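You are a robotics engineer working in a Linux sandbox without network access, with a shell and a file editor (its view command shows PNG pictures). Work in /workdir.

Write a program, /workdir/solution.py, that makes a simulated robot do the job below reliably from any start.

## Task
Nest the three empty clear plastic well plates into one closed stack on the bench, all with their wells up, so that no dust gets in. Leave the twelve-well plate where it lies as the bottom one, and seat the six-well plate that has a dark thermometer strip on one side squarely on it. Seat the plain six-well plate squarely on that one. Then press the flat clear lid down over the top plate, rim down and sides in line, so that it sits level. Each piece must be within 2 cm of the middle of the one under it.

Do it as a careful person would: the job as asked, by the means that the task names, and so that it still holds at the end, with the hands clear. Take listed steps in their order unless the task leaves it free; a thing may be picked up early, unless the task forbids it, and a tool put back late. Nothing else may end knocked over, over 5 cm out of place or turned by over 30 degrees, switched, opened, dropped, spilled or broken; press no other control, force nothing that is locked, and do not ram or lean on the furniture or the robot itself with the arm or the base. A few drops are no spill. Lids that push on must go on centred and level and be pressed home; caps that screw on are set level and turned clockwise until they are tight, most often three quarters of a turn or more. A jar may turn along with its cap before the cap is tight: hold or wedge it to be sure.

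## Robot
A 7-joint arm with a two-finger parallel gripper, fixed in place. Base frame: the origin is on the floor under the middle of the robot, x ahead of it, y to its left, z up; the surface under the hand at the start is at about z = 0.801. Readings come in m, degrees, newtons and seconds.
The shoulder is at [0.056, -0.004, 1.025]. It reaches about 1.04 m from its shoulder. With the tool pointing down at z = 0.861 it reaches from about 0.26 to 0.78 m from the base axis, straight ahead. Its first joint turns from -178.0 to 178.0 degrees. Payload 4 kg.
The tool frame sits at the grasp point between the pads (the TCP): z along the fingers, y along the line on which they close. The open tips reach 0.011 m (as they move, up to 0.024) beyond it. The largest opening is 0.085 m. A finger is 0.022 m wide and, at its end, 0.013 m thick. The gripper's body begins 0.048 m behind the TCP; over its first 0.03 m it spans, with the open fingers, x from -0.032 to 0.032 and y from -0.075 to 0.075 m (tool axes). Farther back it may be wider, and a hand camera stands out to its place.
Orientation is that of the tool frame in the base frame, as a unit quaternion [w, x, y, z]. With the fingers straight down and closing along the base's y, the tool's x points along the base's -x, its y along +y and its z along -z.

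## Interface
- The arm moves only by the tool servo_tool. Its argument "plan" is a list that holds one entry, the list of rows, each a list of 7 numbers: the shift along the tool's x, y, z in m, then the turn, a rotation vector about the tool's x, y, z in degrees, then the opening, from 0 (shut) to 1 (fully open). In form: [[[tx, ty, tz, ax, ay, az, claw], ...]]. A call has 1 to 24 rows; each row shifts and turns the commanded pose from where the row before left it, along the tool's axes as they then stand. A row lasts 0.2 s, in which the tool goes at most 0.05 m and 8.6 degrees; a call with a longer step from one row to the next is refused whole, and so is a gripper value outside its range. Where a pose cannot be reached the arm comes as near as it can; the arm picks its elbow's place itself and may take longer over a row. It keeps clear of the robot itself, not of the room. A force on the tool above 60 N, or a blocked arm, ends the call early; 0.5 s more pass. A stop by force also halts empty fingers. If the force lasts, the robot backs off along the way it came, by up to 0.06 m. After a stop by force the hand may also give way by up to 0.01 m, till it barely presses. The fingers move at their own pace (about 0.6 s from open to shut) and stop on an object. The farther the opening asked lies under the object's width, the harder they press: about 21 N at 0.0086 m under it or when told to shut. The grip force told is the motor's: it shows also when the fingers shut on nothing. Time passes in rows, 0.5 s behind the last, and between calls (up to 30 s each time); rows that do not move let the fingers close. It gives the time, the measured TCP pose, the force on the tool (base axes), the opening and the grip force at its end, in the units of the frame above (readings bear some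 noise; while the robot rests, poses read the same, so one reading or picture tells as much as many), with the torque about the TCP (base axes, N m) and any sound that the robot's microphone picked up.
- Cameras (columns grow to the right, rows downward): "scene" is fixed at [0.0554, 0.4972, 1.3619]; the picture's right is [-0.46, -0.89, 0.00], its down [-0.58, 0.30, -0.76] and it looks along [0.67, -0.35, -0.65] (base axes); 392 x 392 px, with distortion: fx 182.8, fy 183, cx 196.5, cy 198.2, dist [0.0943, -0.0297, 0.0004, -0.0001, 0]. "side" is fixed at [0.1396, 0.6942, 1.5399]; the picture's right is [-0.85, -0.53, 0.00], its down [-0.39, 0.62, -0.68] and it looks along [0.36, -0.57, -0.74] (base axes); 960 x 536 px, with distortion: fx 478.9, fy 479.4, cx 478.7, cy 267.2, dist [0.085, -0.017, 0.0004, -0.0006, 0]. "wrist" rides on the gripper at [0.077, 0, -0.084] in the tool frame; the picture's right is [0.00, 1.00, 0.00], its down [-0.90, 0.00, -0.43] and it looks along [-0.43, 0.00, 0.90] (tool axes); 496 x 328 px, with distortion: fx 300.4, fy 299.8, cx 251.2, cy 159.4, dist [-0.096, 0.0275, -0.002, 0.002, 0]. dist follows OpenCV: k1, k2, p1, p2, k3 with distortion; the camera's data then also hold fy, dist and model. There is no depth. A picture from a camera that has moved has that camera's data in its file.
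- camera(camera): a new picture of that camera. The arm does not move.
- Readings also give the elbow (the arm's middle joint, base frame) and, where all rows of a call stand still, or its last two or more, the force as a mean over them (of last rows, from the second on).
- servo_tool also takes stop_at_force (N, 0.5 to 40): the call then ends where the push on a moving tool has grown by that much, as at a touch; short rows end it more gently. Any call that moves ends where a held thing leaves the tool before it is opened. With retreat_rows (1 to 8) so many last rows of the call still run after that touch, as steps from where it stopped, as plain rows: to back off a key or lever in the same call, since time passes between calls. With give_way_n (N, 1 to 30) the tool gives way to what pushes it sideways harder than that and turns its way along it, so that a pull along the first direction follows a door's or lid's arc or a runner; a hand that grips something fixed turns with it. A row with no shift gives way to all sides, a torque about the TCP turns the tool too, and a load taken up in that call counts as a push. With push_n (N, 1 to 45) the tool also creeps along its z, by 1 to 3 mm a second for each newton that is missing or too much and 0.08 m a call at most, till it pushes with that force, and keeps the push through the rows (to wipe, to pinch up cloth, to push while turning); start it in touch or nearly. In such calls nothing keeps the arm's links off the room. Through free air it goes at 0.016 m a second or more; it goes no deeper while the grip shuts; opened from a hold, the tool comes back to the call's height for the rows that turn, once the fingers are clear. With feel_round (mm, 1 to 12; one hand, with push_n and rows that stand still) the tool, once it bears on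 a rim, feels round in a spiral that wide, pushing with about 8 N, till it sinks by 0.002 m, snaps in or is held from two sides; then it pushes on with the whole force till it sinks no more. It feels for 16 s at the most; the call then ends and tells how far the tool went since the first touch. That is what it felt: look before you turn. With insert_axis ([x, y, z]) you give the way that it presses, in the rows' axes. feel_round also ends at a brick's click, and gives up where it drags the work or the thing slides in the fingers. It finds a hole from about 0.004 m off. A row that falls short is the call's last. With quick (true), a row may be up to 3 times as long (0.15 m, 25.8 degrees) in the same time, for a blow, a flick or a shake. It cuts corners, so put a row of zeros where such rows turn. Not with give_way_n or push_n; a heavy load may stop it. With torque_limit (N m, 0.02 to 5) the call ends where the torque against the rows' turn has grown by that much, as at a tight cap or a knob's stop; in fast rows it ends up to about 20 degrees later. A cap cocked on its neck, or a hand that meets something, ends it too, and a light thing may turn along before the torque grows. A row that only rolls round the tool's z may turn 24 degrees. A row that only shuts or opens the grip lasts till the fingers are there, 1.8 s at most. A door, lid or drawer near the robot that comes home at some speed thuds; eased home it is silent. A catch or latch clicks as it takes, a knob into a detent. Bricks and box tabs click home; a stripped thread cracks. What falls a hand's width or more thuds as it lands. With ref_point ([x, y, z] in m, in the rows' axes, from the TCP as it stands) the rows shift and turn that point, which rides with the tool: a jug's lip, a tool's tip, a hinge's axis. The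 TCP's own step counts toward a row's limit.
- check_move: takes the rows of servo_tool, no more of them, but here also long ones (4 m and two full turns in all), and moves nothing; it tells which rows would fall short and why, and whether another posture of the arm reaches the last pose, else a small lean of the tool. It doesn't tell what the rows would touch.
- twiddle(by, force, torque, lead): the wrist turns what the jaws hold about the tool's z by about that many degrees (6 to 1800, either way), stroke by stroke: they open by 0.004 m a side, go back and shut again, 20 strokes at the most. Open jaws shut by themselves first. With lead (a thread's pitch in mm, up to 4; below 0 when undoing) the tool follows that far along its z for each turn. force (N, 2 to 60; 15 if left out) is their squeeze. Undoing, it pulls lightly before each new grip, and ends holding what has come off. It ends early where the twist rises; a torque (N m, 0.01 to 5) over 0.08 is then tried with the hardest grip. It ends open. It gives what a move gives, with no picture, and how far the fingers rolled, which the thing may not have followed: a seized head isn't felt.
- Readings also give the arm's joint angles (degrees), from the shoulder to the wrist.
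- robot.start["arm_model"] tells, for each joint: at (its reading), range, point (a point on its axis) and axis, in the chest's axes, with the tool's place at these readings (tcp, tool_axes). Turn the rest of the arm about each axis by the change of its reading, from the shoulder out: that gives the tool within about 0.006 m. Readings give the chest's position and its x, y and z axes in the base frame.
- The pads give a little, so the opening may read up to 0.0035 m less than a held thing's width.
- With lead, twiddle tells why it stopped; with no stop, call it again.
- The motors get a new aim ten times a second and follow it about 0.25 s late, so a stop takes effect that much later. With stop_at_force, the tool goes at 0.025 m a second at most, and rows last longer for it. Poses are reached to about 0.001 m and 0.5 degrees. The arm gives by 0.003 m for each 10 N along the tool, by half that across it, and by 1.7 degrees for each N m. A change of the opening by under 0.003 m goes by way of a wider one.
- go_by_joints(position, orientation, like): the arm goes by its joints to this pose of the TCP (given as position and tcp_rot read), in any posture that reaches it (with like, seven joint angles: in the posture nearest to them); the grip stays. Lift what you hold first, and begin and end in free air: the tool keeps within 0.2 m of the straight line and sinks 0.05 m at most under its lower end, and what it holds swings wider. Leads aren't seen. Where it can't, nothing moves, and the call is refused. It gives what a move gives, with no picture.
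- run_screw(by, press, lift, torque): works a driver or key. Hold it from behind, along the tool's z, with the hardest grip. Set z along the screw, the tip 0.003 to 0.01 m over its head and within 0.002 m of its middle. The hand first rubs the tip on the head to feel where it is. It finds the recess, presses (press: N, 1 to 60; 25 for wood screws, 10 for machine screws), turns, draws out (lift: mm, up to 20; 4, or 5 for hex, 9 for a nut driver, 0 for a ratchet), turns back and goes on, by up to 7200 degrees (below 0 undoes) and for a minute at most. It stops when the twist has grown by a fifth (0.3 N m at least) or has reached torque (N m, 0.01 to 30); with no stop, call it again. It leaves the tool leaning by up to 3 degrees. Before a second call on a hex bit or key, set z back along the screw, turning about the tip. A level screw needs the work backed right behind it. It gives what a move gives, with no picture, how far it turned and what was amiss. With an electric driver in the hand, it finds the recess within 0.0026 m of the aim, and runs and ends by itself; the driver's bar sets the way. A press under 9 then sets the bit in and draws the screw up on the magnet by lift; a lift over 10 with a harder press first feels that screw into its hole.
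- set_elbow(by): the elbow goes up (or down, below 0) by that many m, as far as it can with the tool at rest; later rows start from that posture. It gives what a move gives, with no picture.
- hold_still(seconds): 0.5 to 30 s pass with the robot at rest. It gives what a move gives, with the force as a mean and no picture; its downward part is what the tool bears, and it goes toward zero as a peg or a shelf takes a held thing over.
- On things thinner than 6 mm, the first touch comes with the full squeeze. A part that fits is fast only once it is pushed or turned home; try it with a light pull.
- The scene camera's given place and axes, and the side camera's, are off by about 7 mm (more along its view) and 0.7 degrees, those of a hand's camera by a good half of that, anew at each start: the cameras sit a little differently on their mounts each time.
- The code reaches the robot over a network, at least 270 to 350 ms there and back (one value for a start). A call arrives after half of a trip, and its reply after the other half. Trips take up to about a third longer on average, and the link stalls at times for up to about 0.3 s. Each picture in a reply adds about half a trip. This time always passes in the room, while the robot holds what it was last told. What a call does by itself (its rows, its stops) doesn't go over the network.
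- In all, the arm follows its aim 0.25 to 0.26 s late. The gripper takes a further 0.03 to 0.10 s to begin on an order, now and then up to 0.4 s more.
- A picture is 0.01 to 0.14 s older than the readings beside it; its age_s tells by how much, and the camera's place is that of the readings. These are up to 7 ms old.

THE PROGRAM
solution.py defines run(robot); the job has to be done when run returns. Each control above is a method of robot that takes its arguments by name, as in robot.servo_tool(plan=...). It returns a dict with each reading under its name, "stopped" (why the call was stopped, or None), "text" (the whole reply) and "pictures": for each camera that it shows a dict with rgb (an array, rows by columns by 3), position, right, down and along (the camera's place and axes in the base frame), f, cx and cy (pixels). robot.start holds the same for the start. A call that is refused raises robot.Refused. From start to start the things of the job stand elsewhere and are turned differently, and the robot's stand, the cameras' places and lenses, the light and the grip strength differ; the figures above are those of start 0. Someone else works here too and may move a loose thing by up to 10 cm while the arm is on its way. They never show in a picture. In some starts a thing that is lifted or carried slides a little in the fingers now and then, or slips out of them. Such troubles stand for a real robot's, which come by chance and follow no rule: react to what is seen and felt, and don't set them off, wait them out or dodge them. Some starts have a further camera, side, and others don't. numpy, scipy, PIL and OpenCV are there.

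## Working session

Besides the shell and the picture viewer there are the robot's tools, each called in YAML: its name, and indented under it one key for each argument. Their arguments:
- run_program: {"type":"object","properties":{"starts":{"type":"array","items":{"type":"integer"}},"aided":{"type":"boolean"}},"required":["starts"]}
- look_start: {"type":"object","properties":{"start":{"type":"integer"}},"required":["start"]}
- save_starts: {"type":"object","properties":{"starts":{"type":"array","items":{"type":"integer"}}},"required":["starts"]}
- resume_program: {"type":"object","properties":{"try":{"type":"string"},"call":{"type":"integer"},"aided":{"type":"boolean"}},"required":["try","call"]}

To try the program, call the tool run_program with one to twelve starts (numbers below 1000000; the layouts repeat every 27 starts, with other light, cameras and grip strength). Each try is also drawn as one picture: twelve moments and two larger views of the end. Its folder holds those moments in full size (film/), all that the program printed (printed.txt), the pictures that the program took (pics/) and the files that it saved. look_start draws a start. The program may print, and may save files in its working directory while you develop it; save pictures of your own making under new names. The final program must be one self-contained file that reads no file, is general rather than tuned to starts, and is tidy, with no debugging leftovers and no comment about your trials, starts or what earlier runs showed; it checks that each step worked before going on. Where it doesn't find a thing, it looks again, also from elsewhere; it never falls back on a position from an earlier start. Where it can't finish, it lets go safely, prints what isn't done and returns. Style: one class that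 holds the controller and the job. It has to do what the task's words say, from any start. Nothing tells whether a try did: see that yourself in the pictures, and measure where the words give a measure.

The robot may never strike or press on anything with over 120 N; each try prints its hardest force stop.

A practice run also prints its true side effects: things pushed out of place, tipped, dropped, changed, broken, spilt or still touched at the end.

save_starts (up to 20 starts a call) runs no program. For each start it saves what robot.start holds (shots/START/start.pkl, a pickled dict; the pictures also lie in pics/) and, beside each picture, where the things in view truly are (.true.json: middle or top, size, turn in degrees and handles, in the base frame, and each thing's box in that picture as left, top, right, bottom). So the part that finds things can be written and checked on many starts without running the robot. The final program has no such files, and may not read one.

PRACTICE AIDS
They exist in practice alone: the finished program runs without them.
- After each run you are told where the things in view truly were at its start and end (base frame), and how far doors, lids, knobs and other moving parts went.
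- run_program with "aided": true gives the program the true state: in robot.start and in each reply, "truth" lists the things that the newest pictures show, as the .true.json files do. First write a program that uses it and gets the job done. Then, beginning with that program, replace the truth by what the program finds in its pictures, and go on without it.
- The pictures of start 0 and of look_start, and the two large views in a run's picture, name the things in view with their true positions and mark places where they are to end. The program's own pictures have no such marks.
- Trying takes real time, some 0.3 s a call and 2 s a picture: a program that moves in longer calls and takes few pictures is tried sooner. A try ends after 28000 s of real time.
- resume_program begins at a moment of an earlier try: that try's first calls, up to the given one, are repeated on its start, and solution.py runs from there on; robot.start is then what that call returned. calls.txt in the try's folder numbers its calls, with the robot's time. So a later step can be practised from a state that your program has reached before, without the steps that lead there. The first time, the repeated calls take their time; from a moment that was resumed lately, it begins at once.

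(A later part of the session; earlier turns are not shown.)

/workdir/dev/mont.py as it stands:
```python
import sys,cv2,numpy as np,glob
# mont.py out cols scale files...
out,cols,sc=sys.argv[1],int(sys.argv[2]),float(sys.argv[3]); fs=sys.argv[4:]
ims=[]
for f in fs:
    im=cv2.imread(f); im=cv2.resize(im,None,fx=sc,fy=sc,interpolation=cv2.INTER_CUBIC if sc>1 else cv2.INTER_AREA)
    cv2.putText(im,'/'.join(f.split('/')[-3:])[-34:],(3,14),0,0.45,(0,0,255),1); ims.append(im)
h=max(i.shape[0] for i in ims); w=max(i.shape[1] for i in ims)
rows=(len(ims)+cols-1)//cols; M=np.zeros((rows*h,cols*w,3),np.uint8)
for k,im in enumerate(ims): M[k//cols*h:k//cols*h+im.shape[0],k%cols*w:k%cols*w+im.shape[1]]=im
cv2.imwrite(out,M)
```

run_program:
  starts: [4011,4012,4013,4014,4015,4016,4017,4018,4019,4020,4021,4022]

```text
start 4011: the program ran to its end; ended at 352 s after 173 calls; force stops 0; side effects: none; picture: runs/070_start4011/film.png
truly, at the start (base frame, m): six-well plate with thermometer strip middle [0.33, 0.531, 0.81], turned 51.0 degrees; twelve-well plate middle [0.361, 0.199, 0.81], turned 32.0 degrees; six-well plate middle [0.614, 0.216, 0.81], turned -1.0 degrees; well plate lid middle [0.614, -0.116, 0.805], turned -97.0 degrees; read button middle [0.873, -0.049, 0.814], slid to -0.0 (shut 0.0, open 0.004); labeller power switch middle [0.586, 0.302, 0.839], turned to 60.0 degrees (shut 0.0, open 60.0)
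truly, at the end (base frame, m): six-well plate with thermometer strip middle [0.354, 0.185, 0.828], turned -147.0 degrees; twelve-well plate middle [0.354, 0.185, 0.81], turned 33.0 degrees; six-well plate middle [0.354, 0.185, 0.846], turned -147.0 degrees; well plate lid middle [0.353, 0.184, 0.854], turned 33.0 degrees; feed button middle [0.533, 0.355, 0.834], slid to -0.0 (shut 0.0, open 0.004); reset button middle [0.56, 0.328, 0.834], slid to -0.0 (shut 0.0, open 0.004); labeller power switch middle [0.586, 0.302, 0.839], turned to 60.0 degrees (shut 0.0, open 60.0); apply button middle [0.507, 0.381, 0.834], slid to -0.0 (shut 0.0, open 0.004); printer cover middle [0.608, 0.556, 1.012], turned to -0.0 degrees (shut 0.0, open 165.0); liner rewind knob middle [0.639, 0.599, 0.916], turned to 0.0 degrees (shut 0.0, open 360.0); label reel middle [0.694, 0.565, 1.012], turned -45.0 degrees; print head lever middle [0.465, 0.666, 0.994], turned to -0.0 degrees (shut 0.0, open 85.0); ribbon supply knob middle [0.605, 0.632, 1.054], turned to 0.0 degrees (shut 0.0, open 360.0)
truly, parts that move: read button slides from 0 (shut) to 4 (open) mm: -0 at the start, -0 to -0 on the way, -0 at the end; labeller power switch turns from 0 (shut) to 60 (open) degrees: 60 at the start, 60 to 60 on the way, 60 at the end; apply button slides from 0 (shut) to 4 (open) mm: -0 at the start, -0 to -0 on the way, -0 at the end; feed button slides from 0 (shut) to 4 (open) mm: -0 at the start, -0 to -0 on the way, -0 at the end; reset button slides from 0 (shut) to 4 (open) mm: -0 at the start, -0 to -0 on the way, -0 at the end; print head lever turns from 0 (shut) to 85 (open) degrees: -0 at the start, -0 to -0 on the way, -0 at the end; printer cover turns from 0 (shut) to 165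 (open) degrees: -0 at the start, -0 to -0 on the way, -0 at the end; liner rewind knob turns from 0 (shut) to 360 (open) degrees: 0 at the start, 0 to 0 on the way, 0 at the end
The stack is closed.

start 4012: the program ran to its end; ended at 315 s after 147 calls; force stops 0; side effects: none; picture: runs/070_start4012/film.png
truly, at the start (base frame, m): six-well plate with thermometer strip middle [0.447, 0.438, 0.81], turned -29.0 degrees; twelve-well plate middle [0.38, 0.079, 0.81], turned 83.0 degrees; six-well plate middle [0.636, 0.106, 0.81], turned 27.0 degrees; well plate lid middle [0.658, -0.087, 0.805], turned 4.0 degrees; print head lever middle [0.465, 0.595, 0.994], turned to -0.0 degrees (shut 0.0, open 85.0); apply button middle [0.507, 0.311, 0.834], slid to -0.0 (shut 0.0, open 0.004); feed button middle [0.533, 0.284, 0.834], slid to -0.0 (shut 0.0, open 0.004)
truly, at the end (base frame, m): six-well plate with thermometer strip middle [0.377, 0.077, 0.828], turned -97.0 degrees; twelve-well plate middle [0.377, 0.077, 0.81], turned 83.0 degrees; six-well plate middle [0.377, 0.076, 0.846], turned 83.0 degrees; well plate lid middle [0.377, 0.076, 0.854], turned 83.0 degrees; labeller power switch middle [0.586, 0.231, 0.839], turned to 60.0 degrees (shut 0.0, open 60.0); reset button middle [0.56, 0.258, 0.834], slid to -0.0 (shut 0.0, open 0.004); feed button middle [0.533, 0.284, 0.834], slid to -0.0 (shut 0.0, open 0.004); apply button middle [0.507, 0.311, 0.834], slid to -0.0 (shut 0.0, open 0.004); printer cover middle [0.608, 0.485, 1.012], turned to -0.0 degrees (shut 0.0, open 165.0); label reel middle [0.694, 0.494, 1.012], turned -45.0 degrees
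truly, parts that move: print head lever turns from 0 (shut) to 85 (open) degrees: -0 at the start, -0 to -0 on the way, -0 at the end; apply button slides from 0 (shut) to 4 (open) mm: -0 at the start, -0 to -0 on the way, -0 at the end; feed button slides from 0 (shut) to 4 (open) mm: -0 at the start, -0 to -0 on the way, -0 at the end; reset button slides from 0 (shut) to 4 (open) mm: -0 at the start, -0 to -0 on the way, -0 at the end; labeller power switch turns from 0 (shut) to 60 (open) degrees: 60 at the start, 60 to 60 on the way, 60 at the end; printer cover turns from 0 (shut) to 165 (open) degrees: -0 at the start, -0 to -0 on the way, -0 at the end; ribbon take-up knob turns from 0 (shut) to 360 (open) degrees: 0 at the start, 0 to 0 on the way, 0 at the end; ribbon supply knob turns from 0 (shut) to 360 (open) degrees: 0 at the start, 0 to 0 on the way, 0 at the end
The stack is closed.

start 4013: the program ran to its end; ended at 301 s after 149 calls; force stops 0; side effects: none; picture: runs/070_start4013/film.png
truly, at the start (base frame, m): six-well plate with thermometer strip middle [0.51, 0.388, 0.811], turned 7.0 degrees; twelve-well plate middle [0.435, 0.178, 0.81], turned -60.0 degrees; six-well plate middle [0.713, 0.12, 0.81], turned -16.0 degrees; well plate lid middle [0.619, -0.007, 0.805], turned 173.0 degrees; apply button middle [0.578, 0.311, 0.834], slid to -0.0 (shut 0.0, open 0.004); feed button middle [0.604, 0.284, 0.834], slid to -0.0 (shut 0.0, open 0.004); reset button middle [0.631, 0.258, 0.834], slid to -0.0 (shut 0.0, open 0.004); labeller power switch middle [0.657, 0.231, 0.839], turned to 60.0 degrees (shut 0.0, open 60.0); printer cover middle [0.679, 0.485, 1.012], turned to -0.0 degrees (shut 0.0, open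 165.0); print head lever middle [0.535, 0.595, 0.994], turned to -0.0 degrees (shut 0.0, open 85.0); ribbon supply knob middle [0.676, 0.562, 1.054], turned to 0.0 degrees (shut 0.0, open 360.0); label reel middle [0.765, 0.494, 1.012], turned -45.0 degrees; liner rewind knob middle [0.71, 0.528, 0.916], turned to 0.0 degrees (shut 0.0, open 360.0); ribbon take-up knob middle [0.608, 0.626, 1.053], turned to 0.0 degrees (shut 0.0, open 360.0); print head middle [0.596, 0.643, 0.961], slid to -0.0 (shut 0.0, open 0.01)
truly, at the end (base frame, m): six-well plate with thermometer strip middle [0.433, 0.18, 0.828], turned -61.0 degrees; twelve-well plate middle [0.433, 0.18, 0.81], turned -61.0 degrees; six-well plate middle [0.433, 0.18, 0.846], turned -61.0 degrees; well plate lid middle [0.433, 0.181, 0.854], turned 119.0 degrees; apply button middle [0.578, 0.311, 0.834], slid to -0.0 (shut 0.0, open 0.004); feed button middle [0.604, 0.284, 0.834], slid to -0.0 (shut 0.0, open 0.004); reset button middle [0.631, 0.258, 0.834], slid to -0.0 (shut 0.0, open 0.004); labeller power switch middle [0.657, 0.231, 0.839], turned to 60.0 degrees (shut 0.0, open 60.0); printer cover middle [0.679, 0.485, 1.012], turned to -0.0 degrees (shut 0.0, open 165.0); print head lever middle [0.535, 0.595, 0.994], turned to -0.0 degrees (shut 0.0, open 85.0); liner rewind knob middle [0.71, 0.528, 0.916], turned to 0.0 degrees (shut 0.0, open 360.0); ribbon supply knob middle [0.676, 0.562, 1.054], turned to 0.0 degrees (shut 0.0, open 360.0); label reel middle [0.765, 0.494, 1.012], turned -45.0 degrees
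truly, parts that move: apply button slides from 0 (shut) to 4 (open) mm: -0 at the start, -0 to -0 on the way, -0 at the end; feed button slides from 0 (shut) to 4 (open) mm: -0 at the start, -0 to -0 on the way, -0 at the end; reset button slides from 0 (shut) to 4 (open) mm: -0 at the start, -0 to -0 on the way, -0 at the end; labeller power switch turns from 0 (shut) to 60 (open) degrees: 60 at the start, 60 to 60 on the way, 60 at the end; printer cover turns from 0 (shut) to 165 (open) degrees: -0 at the start, -0 to -0 on the way, -0 at the end; print head lever turns from 0 (shut) to 85 (open) degrees: -0 at the start, -0 to -0 on the way, -0 at the end; ribbon supply knob turns from 0 (shut) to 360 (open) degrees: 0 at the start, 0 to 0 on the way, 0 at the end; liner rewind knob turns from 0 (shut) to 360 (open) degrees: 0 at the start, 0 to 0 on the way, 0 at the end
The stack is closed.

start 4014: the program ran to its end; ended at 290 s after 139 calls; force stops 0; side effects: none; picture: runs/070_start4014/film.png
truly, at the start (base frame, m): six-well plate with thermometer strip middle [0.461, 0.403, 0.81], turned -106.0 degrees; twelve-well plate middle [0.483, 0.104, 0.81], turned 138.0 degrees; six-well plate middle [0.629, 0.156, 0.81], turned 33.0 degrees; well plate lid middle [0.686, -0.053, 0.805], turned 168.0 degrees; apply button middle [0.542, 0.346, 0.834], slid to -0.0 (shut 0.0, open 0.004); print head lever middle [0.5, 0.631, 0.994], turned to -0.0 degrees (shut 0.0, open 85.0); feed button middle [0.569, 0.319, 0.834], slid to -0.0 (shut 0.0, open 0.004); printer cover middle [0.644, 0.521, 1.012], turned to -0.0 degrees (shut 0.0, open 165.0); reset button middle [0.595, 0.293, 0.834], slid to -0.0 (shut 0.0, open 0.004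); labeller power switch middle [0.621, 0.267, 0.839], turned to 60.0 degrees (shut 0.0, open 60.0); ribbon take-up knob middle [0.573, 0.661, 1.053], turned to 0.0 degrees (shut 0.0, open 360.0); ribbon supply knob middle [0.64, 0.597, 1.054], turned to 0.0 degrees (shut 0.0, open 360.0); print head middle [0.561, 0.678, 0.961], slid to -0.0 (shut 0.0, open 0.01)
truly, at the end (base frame, m): six-well plate with thermometer strip middle [0.48, 0.103, 0.828], turned -42.0 degrees; twelve-well plate middle [0.481, 0.103, 0.81], turned 138.0 degrees; six-well plate middle [0.48, 0.103, 0.846], turned 138.0 degrees; well plate lid middle [0.48, 0.103, 0.854], turned 138.0 degrees; labeller power switch middle [0.621, 0.267, 0.839], turned to 60.0 degrees (shut 0.0, open 60.0); reset button middle [0.595, 0.293, 0.834], slid to -0.0 (shut 0.0, open 0.004); feed button middle [0.569, 0.319, 0.834], slid to -0.0 (shut 0.0, open 0.004); apply button middle [0.542, 0.346, 0.834], slid to -0.0 (shut 0.0, open 0.004); printer cover middle [0.644, 0.521, 1.012], turned to -0.0 degrees (shut 0.0, open 165.0)
truly, parts that move: apply button slides from 0 (shut) to 4 (open) mm: -0 at the start, -0 to -0 on the way, -0 at the end; print head lever turns from 0 (shut) to 85 (open) degrees: -0 at the start, -0 to -0 on the way, -0 at the end; feed button slides from 0 (shut) to 4 (open) mm: -0 at the start, -0 to -0 on the way, -0 at the end; printer cover turns from 0 (shut) to 165 (open) degrees: -0 at the start, -0 to -0 on the way, -0 at the end; reset button slides from 0 (shut) to 4 (open) mm: -0 at the start, -0 to -0 on the way, -0 at the end; labeller power switch turns from 0 (shut) to 60 (open) degrees: 60 at the start, 60 to 60 on the way, 60 at the end; ribbon take-up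 knob turns from 0 (shut) to 360 (open) degrees: 0 at the start, 0 to 0 on the way, 0 at the end; ribbon supply knob turns from 0 (shut) to 360 (open) degrees: 0 at the start, 0 to 0 on the way, 0 at the end
The stack is closed.

start 4015: the program ran to its end; ended at 332 s after 154 calls; force stops 0; side effects: none; picture: runs/070_start4015/film.png
truly, at the start (base frame, m): six-well plate with thermometer strip middle [0.494, 0.418, 0.81], turned -21.0 degrees; twelve-well plate middle [0.53, 0.115, 0.81], turned -40.0 degrees; six-well plate middle [0.688, 0.154, 0.811], turned 52.0 degrees; well plate lid middle [0.669, -0.08, 0.805], turned -135.0 degrees; print head lever middle [0.535, 0.595, 0.994], turned to -0.0 degrees (shut 0.0, open 85.0); apply button middle [0.578, 0.311, 0.834], slid to -0.0 (shut 0.0, open 0.004); feed button middle [0.604, 0.284, 0.834], slid to -0.0 (shut 0.0, open 0.004); printer cover middle [0.679, 0.485, 1.012], turned to -0.0 degrees (shut 0.0, open 165.0); reset button middle [0.631, 0.258, 0.834], slid to -0.0 (shut 0.0, open 0.004); ribbon take-up knob middle [0.608, 0.626, 1.053], turned to 0.0 degrees (shut 0.0, open 360.0); print head middle [0.596, 0.643, 0.961], slid to -0.0 (shut 0.0, open 0.01); ribbon supply knob middle [0.676, 0.562, 1.054], turned to 0.0 degrees (shut 0.0, open 360.0); labeller power switch middle [0.657, 0.231, 0.839], turned to 60.0 degrees (shut 0.0, open 60.0); liner rewind knob middle [0.71, 0.528, 0.916], turned to 0.0 degrees (shut 0.0, open 360.0); wing screw middle [0.529, 0.697, 0.84], turned to 0.0 degrees (shut 0.0, open 180.0); label reel middle [0.765, 0.494, 1.012], turned -45.0 degrees
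truly, at the end (base frame, m): six-well plate with thermometer strip middle [0.537, 0.121, 0.828], turned -40.0 degrees; twelve-well plate middle [0.537, 0.121, 0.81], turned -40.0 degrees; six-well plate middle [0.537, 0.121, 0.846], turned 140.0 degrees; well plate lid middle [0.537, 0.121, 0.854], turned -40.0 degrees; labeller power switch middle [0.657, 0.231, 0.839], turned to 60.0 degrees (shut 0.0, open 60.0); reset button middle [0.631, 0.258, 0.834], slid to -0.0 (shut 0.0, open 0.004); feed button middle [0.604, 0.284, 0.834], slid to -0.0 (shut 0.0, open 0.004); apply button middle [0.578, 0.311, 0.834], slid to -0.0 (shut 0.0, open 0.004); printer cover middle [0.679, 0.485, 1.012], turned to -0.0 degrees (shut 0.0, open 165.0)
truly, parts that move: print head lever turns from 0 (shut) to 85 (open) degrees: -0 at the start, -0 to -0 on the way, -0 at the end; apply button slides from 0 (shut) to 4 (open) mm: -0 at the start, -0 to -0 on the way, -0 at the end; feed button slides from 0 (shut) to 4 (open) mm: -0 at the start, -0 to -0 on the way, -0 at the end; printer cover turns from 0 (shut) to 165 (open) degrees: -0 at the start, -0 to -0 on the way, -0 at the end; reset button slides from 0 (shut) to 4 (open) mm: -0 at the start, -0 to -0 on the way, -0 at the end; ribbon take-up knob turns from 0 (shut) to 360 (open) degrees: 0 at the start, 0 to 0 on the way, 0 at the end; print head slides from 0 (shut) to 10 (open) mm: -0 at the start, -0 to -0 on the way, -0 at the end; ribbon supply knob turns from 0 (shut) to 360 (open) degrees: 0 at the start, 0 to 0 on the way, 0 at the end
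The stack is closed.

start 4016: the program ran to its end; ended at 400 s after 184 calls; force stops 0; side effects: none; picture: runs/070_start4016/film.png
truly, at the start (base frame, m): six-well plate with thermometer strip middle [0.61, -0.064, 0.811], turned 3.0 degrees; twelve-well plate middle [0.364, -0.055, 0.81], turned -74.0 degrees; six-well plate middle [0.628, -0.347, 0.811], turned -83.0 degrees; well plate lid middle [0.411, -0.655, 0.805], turned -176.0 degrees; labeller power switch middle [0.628, -0.251, 0.839], turned to 60.0 degrees (shut 0.0, open 60.0); reset button middle [0.628, -0.214, 0.834], slid to -0.0 (shut 0.0, open 0.004); feed button middle [0.628, -0.177, 0.834], slid to -0.0 (shut 0.0, open 0.004); apply button middle [0.628, -0.139, 0.834], slid to -0.0 (shut 0.0, open 0.004); printer cover middle [0.823, -0.087, 1.012], turned to -0.0 degrees (shut 0.0, open 165.0)
truly, at the end (base frame, m): six-well plate with thermometer strip middle [0.363, -0.053, 0.828], turned 106.0 degrees; twelve-well plate middle [0.362, -0.053, 0.81], turned -74.0 degrees; six-well plate middle [0.362, -0.053, 0.846], turned -74.0 degrees; well plate lid middle [0.361, -0.053, 0.854], turned -74.0 degrees; apply button middle [0.628, -0.139, 0.834], slid to -0.0 (shut 0.0, open 0.004); feed button middle [0.628, -0.177, 0.834], slid to -0.0 (shut 0.0, open 0.004); reset button middle [0.628, -0.214, 0.834], slid to -0.0 (shut 0.0, open 0.004); labeller power switch middle [0.628, -0.251, 0.839], turned to 60.0 degrees (shut 0.0, open 60.0); printer cover middle [0.823, -0.087, 1.012], turned to -0.0 degrees (shut 0.0, open 165.0); print head lever middle [0.8, 0.092, 0.994], turned to -0.0 degrees (shut 0.0, open 85.0); ribbon supply knob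 middle [0.875, -0.031, 1.054], turned to 0.0 degrees (shut 0.0, open 360.0); liner rewind knob middle [0.875, -0.079, 0.916], turned to 0.0 degrees (shut 0.0, open 360.0); ribbon take-up knob middle [0.873, 0.062, 1.053], turned to 0.0 degrees (shut 0.0, open 360.0); label reel middle [0.89, -0.142, 1.012], turned -90.0 degrees; print head middle [0.876, 0.083, 0.961], slid to -0.0 (shut 0.0, open 0.01)
truly, parts that move: labeller power switch turns from 0 (shut) to 60 (open) degrees: 60 at the start, 60 to 60 on the way, 60 at the end; reset button slides from 0 (shut) to 4 (open) mm: -0 at the start, -0 to -0 on the way, -0 at the end; feed button slides from 0 (shut) to 4 (open) mm: -0 at the start, -0 to -0 on the way, -0 at the end; apply button slides from 0 (shut) to 4 (open) mm: -0 at the start, -0 to -0 on the way, -0 at the end; printer cover turns from 0 (shut) to 165 (open) degrees: -0 at the start, -0 to -0 on the way, -0 at the end; print head lever turns from 0 (shut) to 85 (open) degrees: -0 at the start, -0 to -0 on the way, -0 at the end; ribbon supply knob turns from 0 (shut) to 360 (open) degrees: 0 at the start, 0 to 0 on the way, 0 at the end; ribbon take-up knob turns from 0 (shut) to 360 (open) degrees: 0 at the start, 0 to 0 on the way, 0 at the end
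Trying again: the lid did not come up with the fingers.
The stack is closed.

start 4017: the program ran to its end; ended at 370 s after 171 calls; force stops 0; side effects: none; picture: runs/070_start4017/film.png
truly, at the start (base frame, m): six-well plate with thermometer strip middle [0.491, 0.481, 0.81], turned -104.0 degrees; twelve-well plate middle [0.417, 0.143, 0.81], turned 52.0 degrees; six-well plate middle [0.757, 0.155, 0.81], turned -36.0 degrees; well plate lid middle [0.762, -0.118, 0.805], turned 143.0 degrees; labeller power switch middle [0.692, 0.267, 0.839], turned to 60.0 degrees (shut 0.0, open 60.0); reset button middle [0.666, 0.293, 0.834], slid to -0.0 (shut 0.0, open 0.004); feed button middle [0.64, 0.319, 0.834], slid to -0.0 (shut 0.0, open 0.004); apply button middle [0.613, 0.346, 0.834], slid to -0.0 (shut 0.0, open 0.004)
truly, at the end (base frame, m): six-well plate with thermometer strip middle [0.415, 0.143, 0.828], turned -128.0 degrees; twelve-well plate middle [0.415, 0.143, 0.81], turned 52.0 degrees; six-well plate middle [0.415, 0.143, 0.846], turned -128.0 degrees; well plate lid middle [0.414, 0.143, 0.854], turned 52.0 degrees; feed button middle [0.64, 0.319, 0.834], slid to -0.0 (shut 0.0, open 0.004); apply button middle [0.613, 0.346, 0.834], slid to -0.0 (shut 0.0, open 0.004); reset button middle [0.666, 0.293, 0.834], slid to -0.0 (shut 0.0, open 0.004); labeller power switch middle [0.692, 0.267, 0.839], turned to 60.0 degrees (shut 0.0, open 60.0); printer cover middle [0.714, 0.52, 1.012], turned to -0.0 degrees (shut 0.0, open 165.0)
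truly, parts that move: labeller power switch turns from 0 (shut) to 60 (open) degrees: 60 at the start, 60 to 60 on the way, 60 at the end; reset button slides from 0 (shut) to 4 (open) mm: -0 at the start, -0 to -0 on the way, -0 at the end; feed button slides from 0 (shut) to 4 (open) mm: -0 at the start, -0 to -0 on the way, -0 at the end; apply button slides from 0 (shut) to 4 (open) mm: -0 at the start, -0 to -0 on the way, -0 at the end; print head lever turns from 0 (shut) to 85 (open) degrees: -0 at the start, -0 to -0 on the way, -0 at the end; printer cover turns from 0 (shut) to 165 (open) degrees: -0 at the start, -0 to -0 on the way, -0 at the end; print head slides from 0 (shut) to 10 (open) mm: -0 at the start, -0 to -0 on the way, -0 at the end; wing screw turns from 0 (shut) to 180 (open) degrees: 0 at the start, 0 to 0 on the way, 0 at the end
The stack is closed.

start 4018: the program ran to its end; ended at 360 s after 178 calls; force stops 0; side effects: none; picture: runs/070_start4018/film.png
truly, at the start (base frame, m): six-well plate with thermometer strip middle [0.423, 0.364, 0.81], turned -81.0 degrees; twelve-well plate middle [0.59, 0.087, 0.81], turned -169.0 degrees; six-well plate middle [0.711, 0.176, 0.81], turned -40.0 degrees; well plate lid middle [0.745, -0.114, 0.805], turned 49.0 degrees; apply button middle [0.542, 0.346, 0.834], slid to -0.0 (shut 0.0, open 0.004); feed button middle [0.569, 0.319, 0.834], slid to -0.0 (shut 0.0, open 0.004); reset button middle [0.595, 0.293, 0.834], slid to -0.0 (shut 0.0, open 0.004); labeller power switch middle [0.621, 0.267, 0.839], turned to 60.0 degrees (shut 0.0, open 60.0); printer cover middle [0.644, 0.521, 1.012], turned to -0.0 degrees (shut 0.0, open 165.0); print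 head lever middle [0.5, 0.631, 0.994], turned to -0.0 degrees (shut 0.0, open 85.0); ribbon supply knob middle [0.64, 0.597, 1.054], turned to 0.0 degrees (shut 0.0, open 360.0)
truly, at the end (base frame, m): six-well plate with thermometer strip middle [0.593, 0.087, 0.828], turned -169.0 degrees; twelve-well plate middle [0.593, 0.087, 0.81], turned -169.0 degrees; six-well plate middle [0.593, 0.087, 0.846], turned -169.0 degrees; well plate lid middle [0.594, 0.087, 0.854], turned -169.0 degrees; labeller power switch middle [0.621, 0.267, 0.839], turned to 60.0 degrees (shut 0.0, open 60.0); reset button middle [0.595, 0.293, 0.834], slid to -0.0 (shut 0.0, open 0.004); feed button middle [0.569, 0.319, 0.834], slid to -0.0 (shut 0.0, open 0.004); apply button middle [0.542, 0.346, 0.834], slid to -0.0 (shut 0.0, open 0.004)
truly, parts that move: apply button slides from 0 (shut) to 4 (open) mm: -0 at the start, -0 to -0 on the way, -0 at the end; feed button slides from 0 (shut) to 4 (open) mm: -0 at the start, -0 to -0 on the way, -0 at the end; reset button slides from 0 (shut) to 4 (open) mm: -0 at the start, -0 to -0 on the way, -0 at the end; labeller power switch turns from 0 (shut) to 60 (open) degrees: 60 at the start, 60 to 60 on the way, 60 at the end; printer cover turns from 0 (shut) to 165 (open) degrees: -0 at the start, -0 to -0 on the way, -0 at the end; print head lever turns from 0 (shut) to 85 (open) degrees: -0 at the start, -0 to -0 on the way, -0 at the end; ribbon supply knob turns from 0 (shut) to 360 (open) degrees: 0 at the start, 0 to 0 on the way, 0 at the end; read button slides from 0 (shut) to 4 (open) mm: -0 at the start, -0 to -0 on the way, -0 at the end
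Trying again: the move was stopped: stopped in row 8: the held thing left the tool; the commanded pose is now the measured one.
The stack is closed.

start 4019: the program ran to its end; ended at 292 s after 131 calls; force stops 0; side effects: none; picture: runs/070_start4019/film.png
truly, at the start (base frame, m): six-well plate with thermometer strip middle [0.375, 0.453, 0.81], turned 112.0 degrees; twelve-well plate middle [0.358, 0.151, 0.81], turned 116.0 degrees; six-well plate middle [0.667, 0.13, 0.81], turned 128.0 degrees; well plate lid middle [0.713, -0.208, 0.805], turned -113.0 degrees; labeller power switch middle [0.586, 0.231, 0.839], turned to 60.0 degrees (shut 0.0, open 60.0); reset button middle [0.56, 0.258, 0.834], slid to -0.0 (shut 0.0, open 0.004); feed button middle [0.533, 0.284, 0.834], slid to -0.0 (shut 0.0, open 0.004); apply button middle [0.507, 0.311, 0.834], slid to -0.0 (shut 0.0, open 0.004); printer cover middle [0.608, 0.485, 1.012], turned to -0.0 degrees (shut 0.0, open 165.0)
truly, at the end (base frame, m): six-well plate with thermometer strip middle [0.361, 0.146, 0.828], turned 116.0 degrees; twelve-well plate middle [0.361, 0.146, 0.81], turned 116.0 degrees; six-well plate middle [0.361, 0.145, 0.846], turned 116.0 degrees; well plate lid middle [0.361, 0.145, 0.854], turned -64.0 degrees; feed button middle [0.533, 0.284, 0.834], slid to -0.0 (shut 0.0, open 0.004); reset button middle [0.56, 0.258, 0.834], slid to -0.0 (shut 0.0, open 0.004); labeller power switch middle [0.586, 0.231, 0.839], turned to 60.0 degrees (shut 0.0, open 60.0); apply button middle [0.507, 0.311, 0.834], slid to -0.0 (shut 0.0, open 0.004); printer cover middle [0.608, 0.485, 1.012], turned to -0.0 degrees (shut 0.0, open 165.0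); label reel middle [0.694, 0.494, 1.012], turned -45.0 degrees; liner rewind knob middle [0.639, 0.528, 0.916], turned to 0.0 degrees (shut 0.0, open 360.0); ribbon supply knob middle [0.605, 0.562, 1.054], turned to 0.0 degrees (shut 0.0, open 360.0); print head lever middle [0.465, 0.595, 0.994], turned to -0.0 degrees (shut 0.0, open 85.0); ribbon take-up knob middle [0.538, 0.626, 1.053], turned to 0.0 degrees (shut 0.0, open 360.0)
truly, parts that move: labeller power switch turns from 0 (shut) to 60 (open) degrees: 60 at the start, 60 to 60 on the way, 60 at the end; reset button slides from 0 (shut) to 4 (open) mm: -0 at the start, -0 to -0 on the way, -0 at the end; feed button slides from 0 (shut) to 4 (open) mm: -0 at the start, -0 to -0 on the way, -0 at the end; apply button slides from 0 (shut) to 4 (open) mm: -0 at the start, -0 to -0 on the way, -0 at the end; printer cover turns from 0 (shut) to 165 (open) degrees: -0 at the start, -0 to -0 on the way, -0 at the end; print head lever turns from 0 (shut) to 85 (open) degrees: -0 at the start, -0 to -0 on the way, -0 at the end; ribbon take-up knob turns from 0 (shut) to 360 (open) degrees: 0 at the start, 0 to 0 on the way, 0 at the end; ribbon supply knob turns from 0 (shut) to 360 (open) degrees: 0 at the start, 0 to 0 on the way, 0 at the end
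The stack is closed.

start 4020: the program ran to its end; ended at 339 s after 160 calls; force stops 0; side effects: none; picture: runs/070_start4020/film.png
truly, at the start (base frame, m): six-well plate with thermometer strip middle [0.289, 0.526, 0.81], turned 126.0 degrees; twelve-well plate middle [0.424, 0.117, 0.81], turned -147.0 degrees; six-well plate middle [0.633, 0.193, 0.81], turned 79.0 degrees; well plate lid middle [0.71, -0.15, 0.805], turned -99.0 degrees; labeller power switch middle [0.586, 0.302, 0.839], turned to 60.0 degrees (shut 0.0, open 60.0); reset button middle [0.56, 0.328, 0.834], slid to -0.0 (shut 0.0, open 0.004); feed button middle [0.533, 0.355, 0.834], slid to -0.0 (shut 0.0, open 0.004); apply button middle [0.507, 0.381, 0.834], slid to -0.0 (shut 0.0, open 0.004); printer cover middle [0.608, 0.556, 1.012], turned to -0.0 degrees (shut 0.0, open 165.0)
truly, at the end (base frame, m): six-well plate with thermometer strip middle [0.419, 0.116, 0.828], turned -148.0 degrees; twelve-well plate middle [0.419, 0.116, 0.81], turned -148.0 degrees; six-well plate middle [0.419, 0.116, 0.846], turned -148.0 degrees; well plate lid middle [0.418, 0.115, 0.854], turned -148.0 degrees; labeller power switch middle [0.586, 0.302, 0.839], turned to 60.0 degrees (shut 0.0, open 60.0); reset button middle [0.56, 0.328, 0.834], slid to -0.0 (shut 0.0, open 0.004); feed button middle [0.533, 0.355, 0.834], slid to -0.0 (shut 0.0, open 0.004); apply button middle [0.507, 0.381, 0.834], slid to -0.0 (shut 0.0, open 0.004); printer cover middle [0.608, 0.556, 1.012], turned to -0.0 degrees (shut 0.0, open 165.0)
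truly, parts that move: labeller power switch turns from 0 (shut) to 60 (open) degrees: 60 at the start, 60 to 60 on the way, 60 at the end; reset button slides from 0 (shut) to 4 (open) mm: -0 at the start, -0 to -0 on the way, -0 at the end; feed button slides from 0 (shut) to 4 (open) mm: -0 at the start, -0 to -0 on the way, -0 at the end; apply button slides from 0 (shut) to 4 (open) mm: -0 at the start, -0 to -0 on the way, -0 at the end; printer cover turns from 0 (shut) to 165 (open) degrees: -0 at the start, -0 to -0 on the way, -0 at the end; print head lever turns from 0 (shut) to 85 (open) degrees: -0 at the start, -0 to -0 on the way, -0 at the end; read button slides from 0 (shut) to 4 (open) mm: -0 at the start, -0 to -0 on the way, -0 at the end; liner rewind knob turns from 0 (shut) to 360 (open) degrees: 0 at the start, 0 to 0 on the way, 0 at the end
The stack is closed.

start 4021: the program ran to its end; ended at 298 s after 141 calls; force stops 0; side effects: none; picture: runs/070_start4021/film.png
truly, at the start (base frame, m): six-well plate with thermometer strip middle [0.41, 0.397, 0.81], turned -25.0 degrees; twelve-well plate middle [0.382, 0.151, 0.81], turned -58.0 degrees; six-well plate middle [0.667, 0.159, 0.81], turned 41.0 degrees; well plate lid middle [0.672, -0.166, 0.805], turned -151.0 degrees; apply button middle [0.542, 0.346, 0.834], slid to -0.0 (shut 0.0, open 0.004); feed button middle [0.569, 0.319, 0.834], slid to -0.0 (shut 0.0, open 0.004); reset button middle [0.595, 0.293, 0.834], slid to -0.0 (shut 0.0, open 0.004); labeller power switch middle [0.622, 0.267, 0.839], turned to 60.0 degrees (shut 0.0, open 60.0); printer cover middle [0.644, 0.52, 1.012], turned to -0.0 degrees (shut 0.0, open 165.0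); ribbon supply knob middle [0.641, 0.597, 1.054], turned to 0.0 degrees (shut 0.0, open 360.0); liner rewind knob middle [0.675, 0.563, 0.916], turned to 0.0 degrees (shut 0.0, open 360.0); ribbon take-up knob middle [0.573, 0.661, 1.053], turned to 0.0 degrees (shut 0.0, open 360.0); label reel middle [0.73, 0.529, 1.012], turned -45.0 degrees
truly, at the end (base frame, m): six-well plate with thermometer strip middle [0.377, 0.15, 0.828], turned -58.0 degrees; twelve-well plate middle [0.377, 0.15, 0.81], turned -58.0 degrees; six-well plate middle [0.377, 0.15, 0.846], turned 122.0 degrees; well plate lid middle [0.376, 0.151, 0.854], turned -58.0 degrees; feed button middle [0.569, 0.319, 0.834], slid to -0.0 (shut 0.0, open 0.004); reset button middle [0.595, 0.293, 0.834], slid to -0.0 (shut 0.0, open 0.004); labeller power switch middle [0.622, 0.267, 0.839], turned to 60.0 degrees (shut 0.0, open 60.0); apply button middle [0.542, 0.346, 0.834], slid to -0.0 (shut 0.0, open 0.004); printer cover middle [0.644, 0.52, 1.012], turned to -0.0 degrees (shut 0.0, open 165.0); label reel middle [0.73, 0.529, 1.012], turned -45.0 degrees; ribbon supply knob middle [0.641, 0.597, 1.054], turned to 0.0 degrees (shut 0.0, open 360.0)
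truly, parts that move: apply button slides from 0 (shut) to 4 (open) mm: -0 at the start, -0 to -0 on the way, -0 at the end; feed button slides from 0 (shut) to 4 (open) mm: -0 at the start, -0 to -0 on the way, -0 at the end; reset button slides from 0 (shut) to 4 (open) mm: -0 at the start, -0 to -0 on the way, -0 at the end; labeller power switch turns from 0 (shut) to 60 (open) degrees: 60 at the start, 60 to 60 on the way, 60 at the end; printer cover turns from 0 (shut) to 165 (open) degrees: -0 at the start, -0 to -0 on the way, -0 at the end; ribbon supply knob turns from 0 (shut) to 360 (open) degrees: 0 at the start, 0 to 0 on the way, 0 at the end; liner rewind knob turns from 0 (shut) to 360 (open) degrees: 0 at the start, 0 to 0 on the way, 0 at the end; ribbon take-up knob turns from 0 (shut) to 360 (open) degrees: 0 at the start, 0 to 0 on the way, 0 at the end
The stack is closed.

start 4022: the program ran to its end; ended at 283 s after 136 calls; force stops 0; side effects: none; picture: runs/070_start4022/film.png
truly, at the start (base frame, m): six-well plate with thermometer strip middle [0.493, 0.421, 0.81], turned 10.0 degrees; twelve-well plate middle [0.525, 0.009, 0.81], turned 60.0 degrees; six-well plate middle [0.66, 0.122, 0.81], turned -24.0 degrees; well plate lid middle [0.697, -0.083, 0.805], turned -4.0 degrees; apply button middle [0.578, 0.31, 0.834], slid to -0.0 (shut 0.0, open 0.004); feed button middle [0.604, 0.284, 0.834], slid to -0.0 (shut 0.0, open 0.004); reset button middle [0.631, 0.257, 0.834], slid to -0.0 (shut 0.0, open 0.004); print head lever middle [0.536, 0.595, 0.994], turned to -0.0 degrees (shut 0.0, open 85.0); labeller power switch middle [0.657, 0.231, 0.839], turned to 60.0 degrees (shut 0.0, open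 60.0); printer cover middle [0.679, 0.485, 1.012], turned to -0.0 degrees (shut 0.0, open 165.0); ribbon take-up knob middle [0.609, 0.626, 1.053], turned to 0.0 degrees (shut 0.0, open 360.0); ribbon supply knob middle [0.676, 0.561, 1.054], turned to 0.0 degrees (shut 0.0, open 360.0); print head middle [0.596, 0.643, 0.961], slid to -0.0 (shut 0.0, open 0.01)
truly, at the end (base frame, m): six-well plate with thermometer strip middle [0.526, 0.01, 0.828], turned -120.0 degrees; twelve-well plate middle [0.526, 0.01, 0.81], turned 60.0 degrees; six-well plate middle [0.526, 0.01, 0.846], turned -120.0 degrees; well plate lid middle [0.527, 0.01, 0.854], turned -120.0 degrees; labeller power switch middle [0.657, 0.231, 0.839], turned to 60.0 degrees (shut 0.0, open 60.0); reset button middle [0.631, 0.257, 0.834], slid to -0.0 (shut 0.0, open 0.004); feed button middle [0.604, 0.284, 0.834], slid to -0.0 (shut 0.0, open 0.004); apply button middle [0.578, 0.31, 0.834], slid to -0.0 (shut 0.0, open 0.004)
truly, parts that move: apply button slides from 0 (shut) to 4 (open) mm: -0 at the start, -0 to -0 on the way, -0 at the end; feed button slides from 0 (shut) to 4 (open) mm: -0 at the start, -0 to -0 on the way, -0 at the end; reset button slides from 0 (shut) to 4 (open) mm: -0 at the start, -0 to -0 on the way, -0 at the end; print head lever turns from 0 (shut) to 85 (open) degrees: -0 at the start, -0 to -0 on the way, -0 at the end; labeller power switch turns from 0 (shut) to 60 (open) degrees: 60 at the start, 60 to 60 on the way, 60 at the end; printer cover turns from 0 (shut) to 165 (open) degrees: -0 at the start, -0 to -0 on the way, -0 at the end; ribbon take-up knob turns from 0 (shut) to 360 (open) degrees: 0 at the start, 0 to 0 on the way, 0 at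 the end; ribbon supply knob turns from 0 (shut) to 360 (open) degrees: 0 at the start, 0 to 0 on the way, 0 at the end
The stack is closed.
```

```bash
cd /workdir; cmp solution.py runs/070_start4022/solution.py && echo "same file as tried"; python -m py_compile solution.py && echo compiles; grep -n -E "open\(|pickle|truth|#D|\.true|TODO" solution.py; grep -c "^class " solution.py; awk 'length>120' solution.py | wc -l; for d in runs/070_start*; do echo "$d: $(tr '\n' '|' < $d/printed.txt | cut -c1-170)"; done; cp solution.py solution_run070.py
python dev/mont.py v/m.png 4 0.65 $(for d in runs/070_start*; do ls $d/pics/*wrist.png | tail -1; done)
```

```text
same file as tried
compiles
1
0
runs/070_start4011: The stack is closed.|
runs/070_start4012: The stack is closed.|
runs/070_start4013: The stack is closed.|
runs/070_start4014: The stack is closed.|
runs/070_start4015: The stack is closed.|
runs/070_start4016: Trying again: the lid did not come up with the fingers.|The stack is closed.|
runs/070_start4017: The stack is closed.|
runs/070_start4018: Trying again: the move was stopped: stopped in row 8: the held thing left the tool; the commanded pose is now the measured one.|The stack is closed.|
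runs/070_start4019: The stack is closed.|
runs/070_start4020: The stack is closed.|
runs/070_start4021: The stack is closed.|
runs/070_start4022: The stack is closed.|
```

View /workdir/runs/070_start4018/film.png

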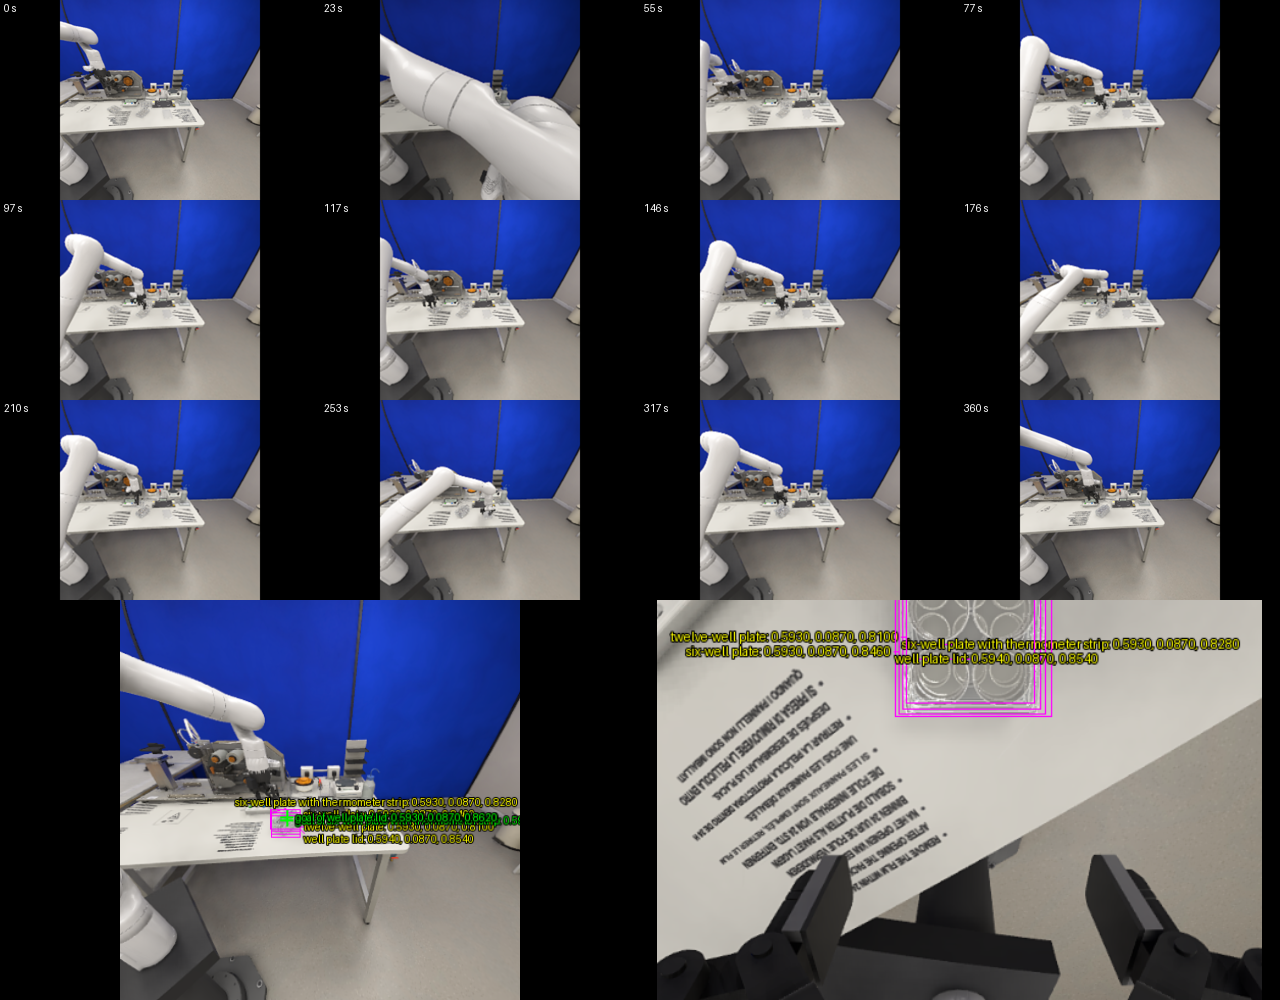

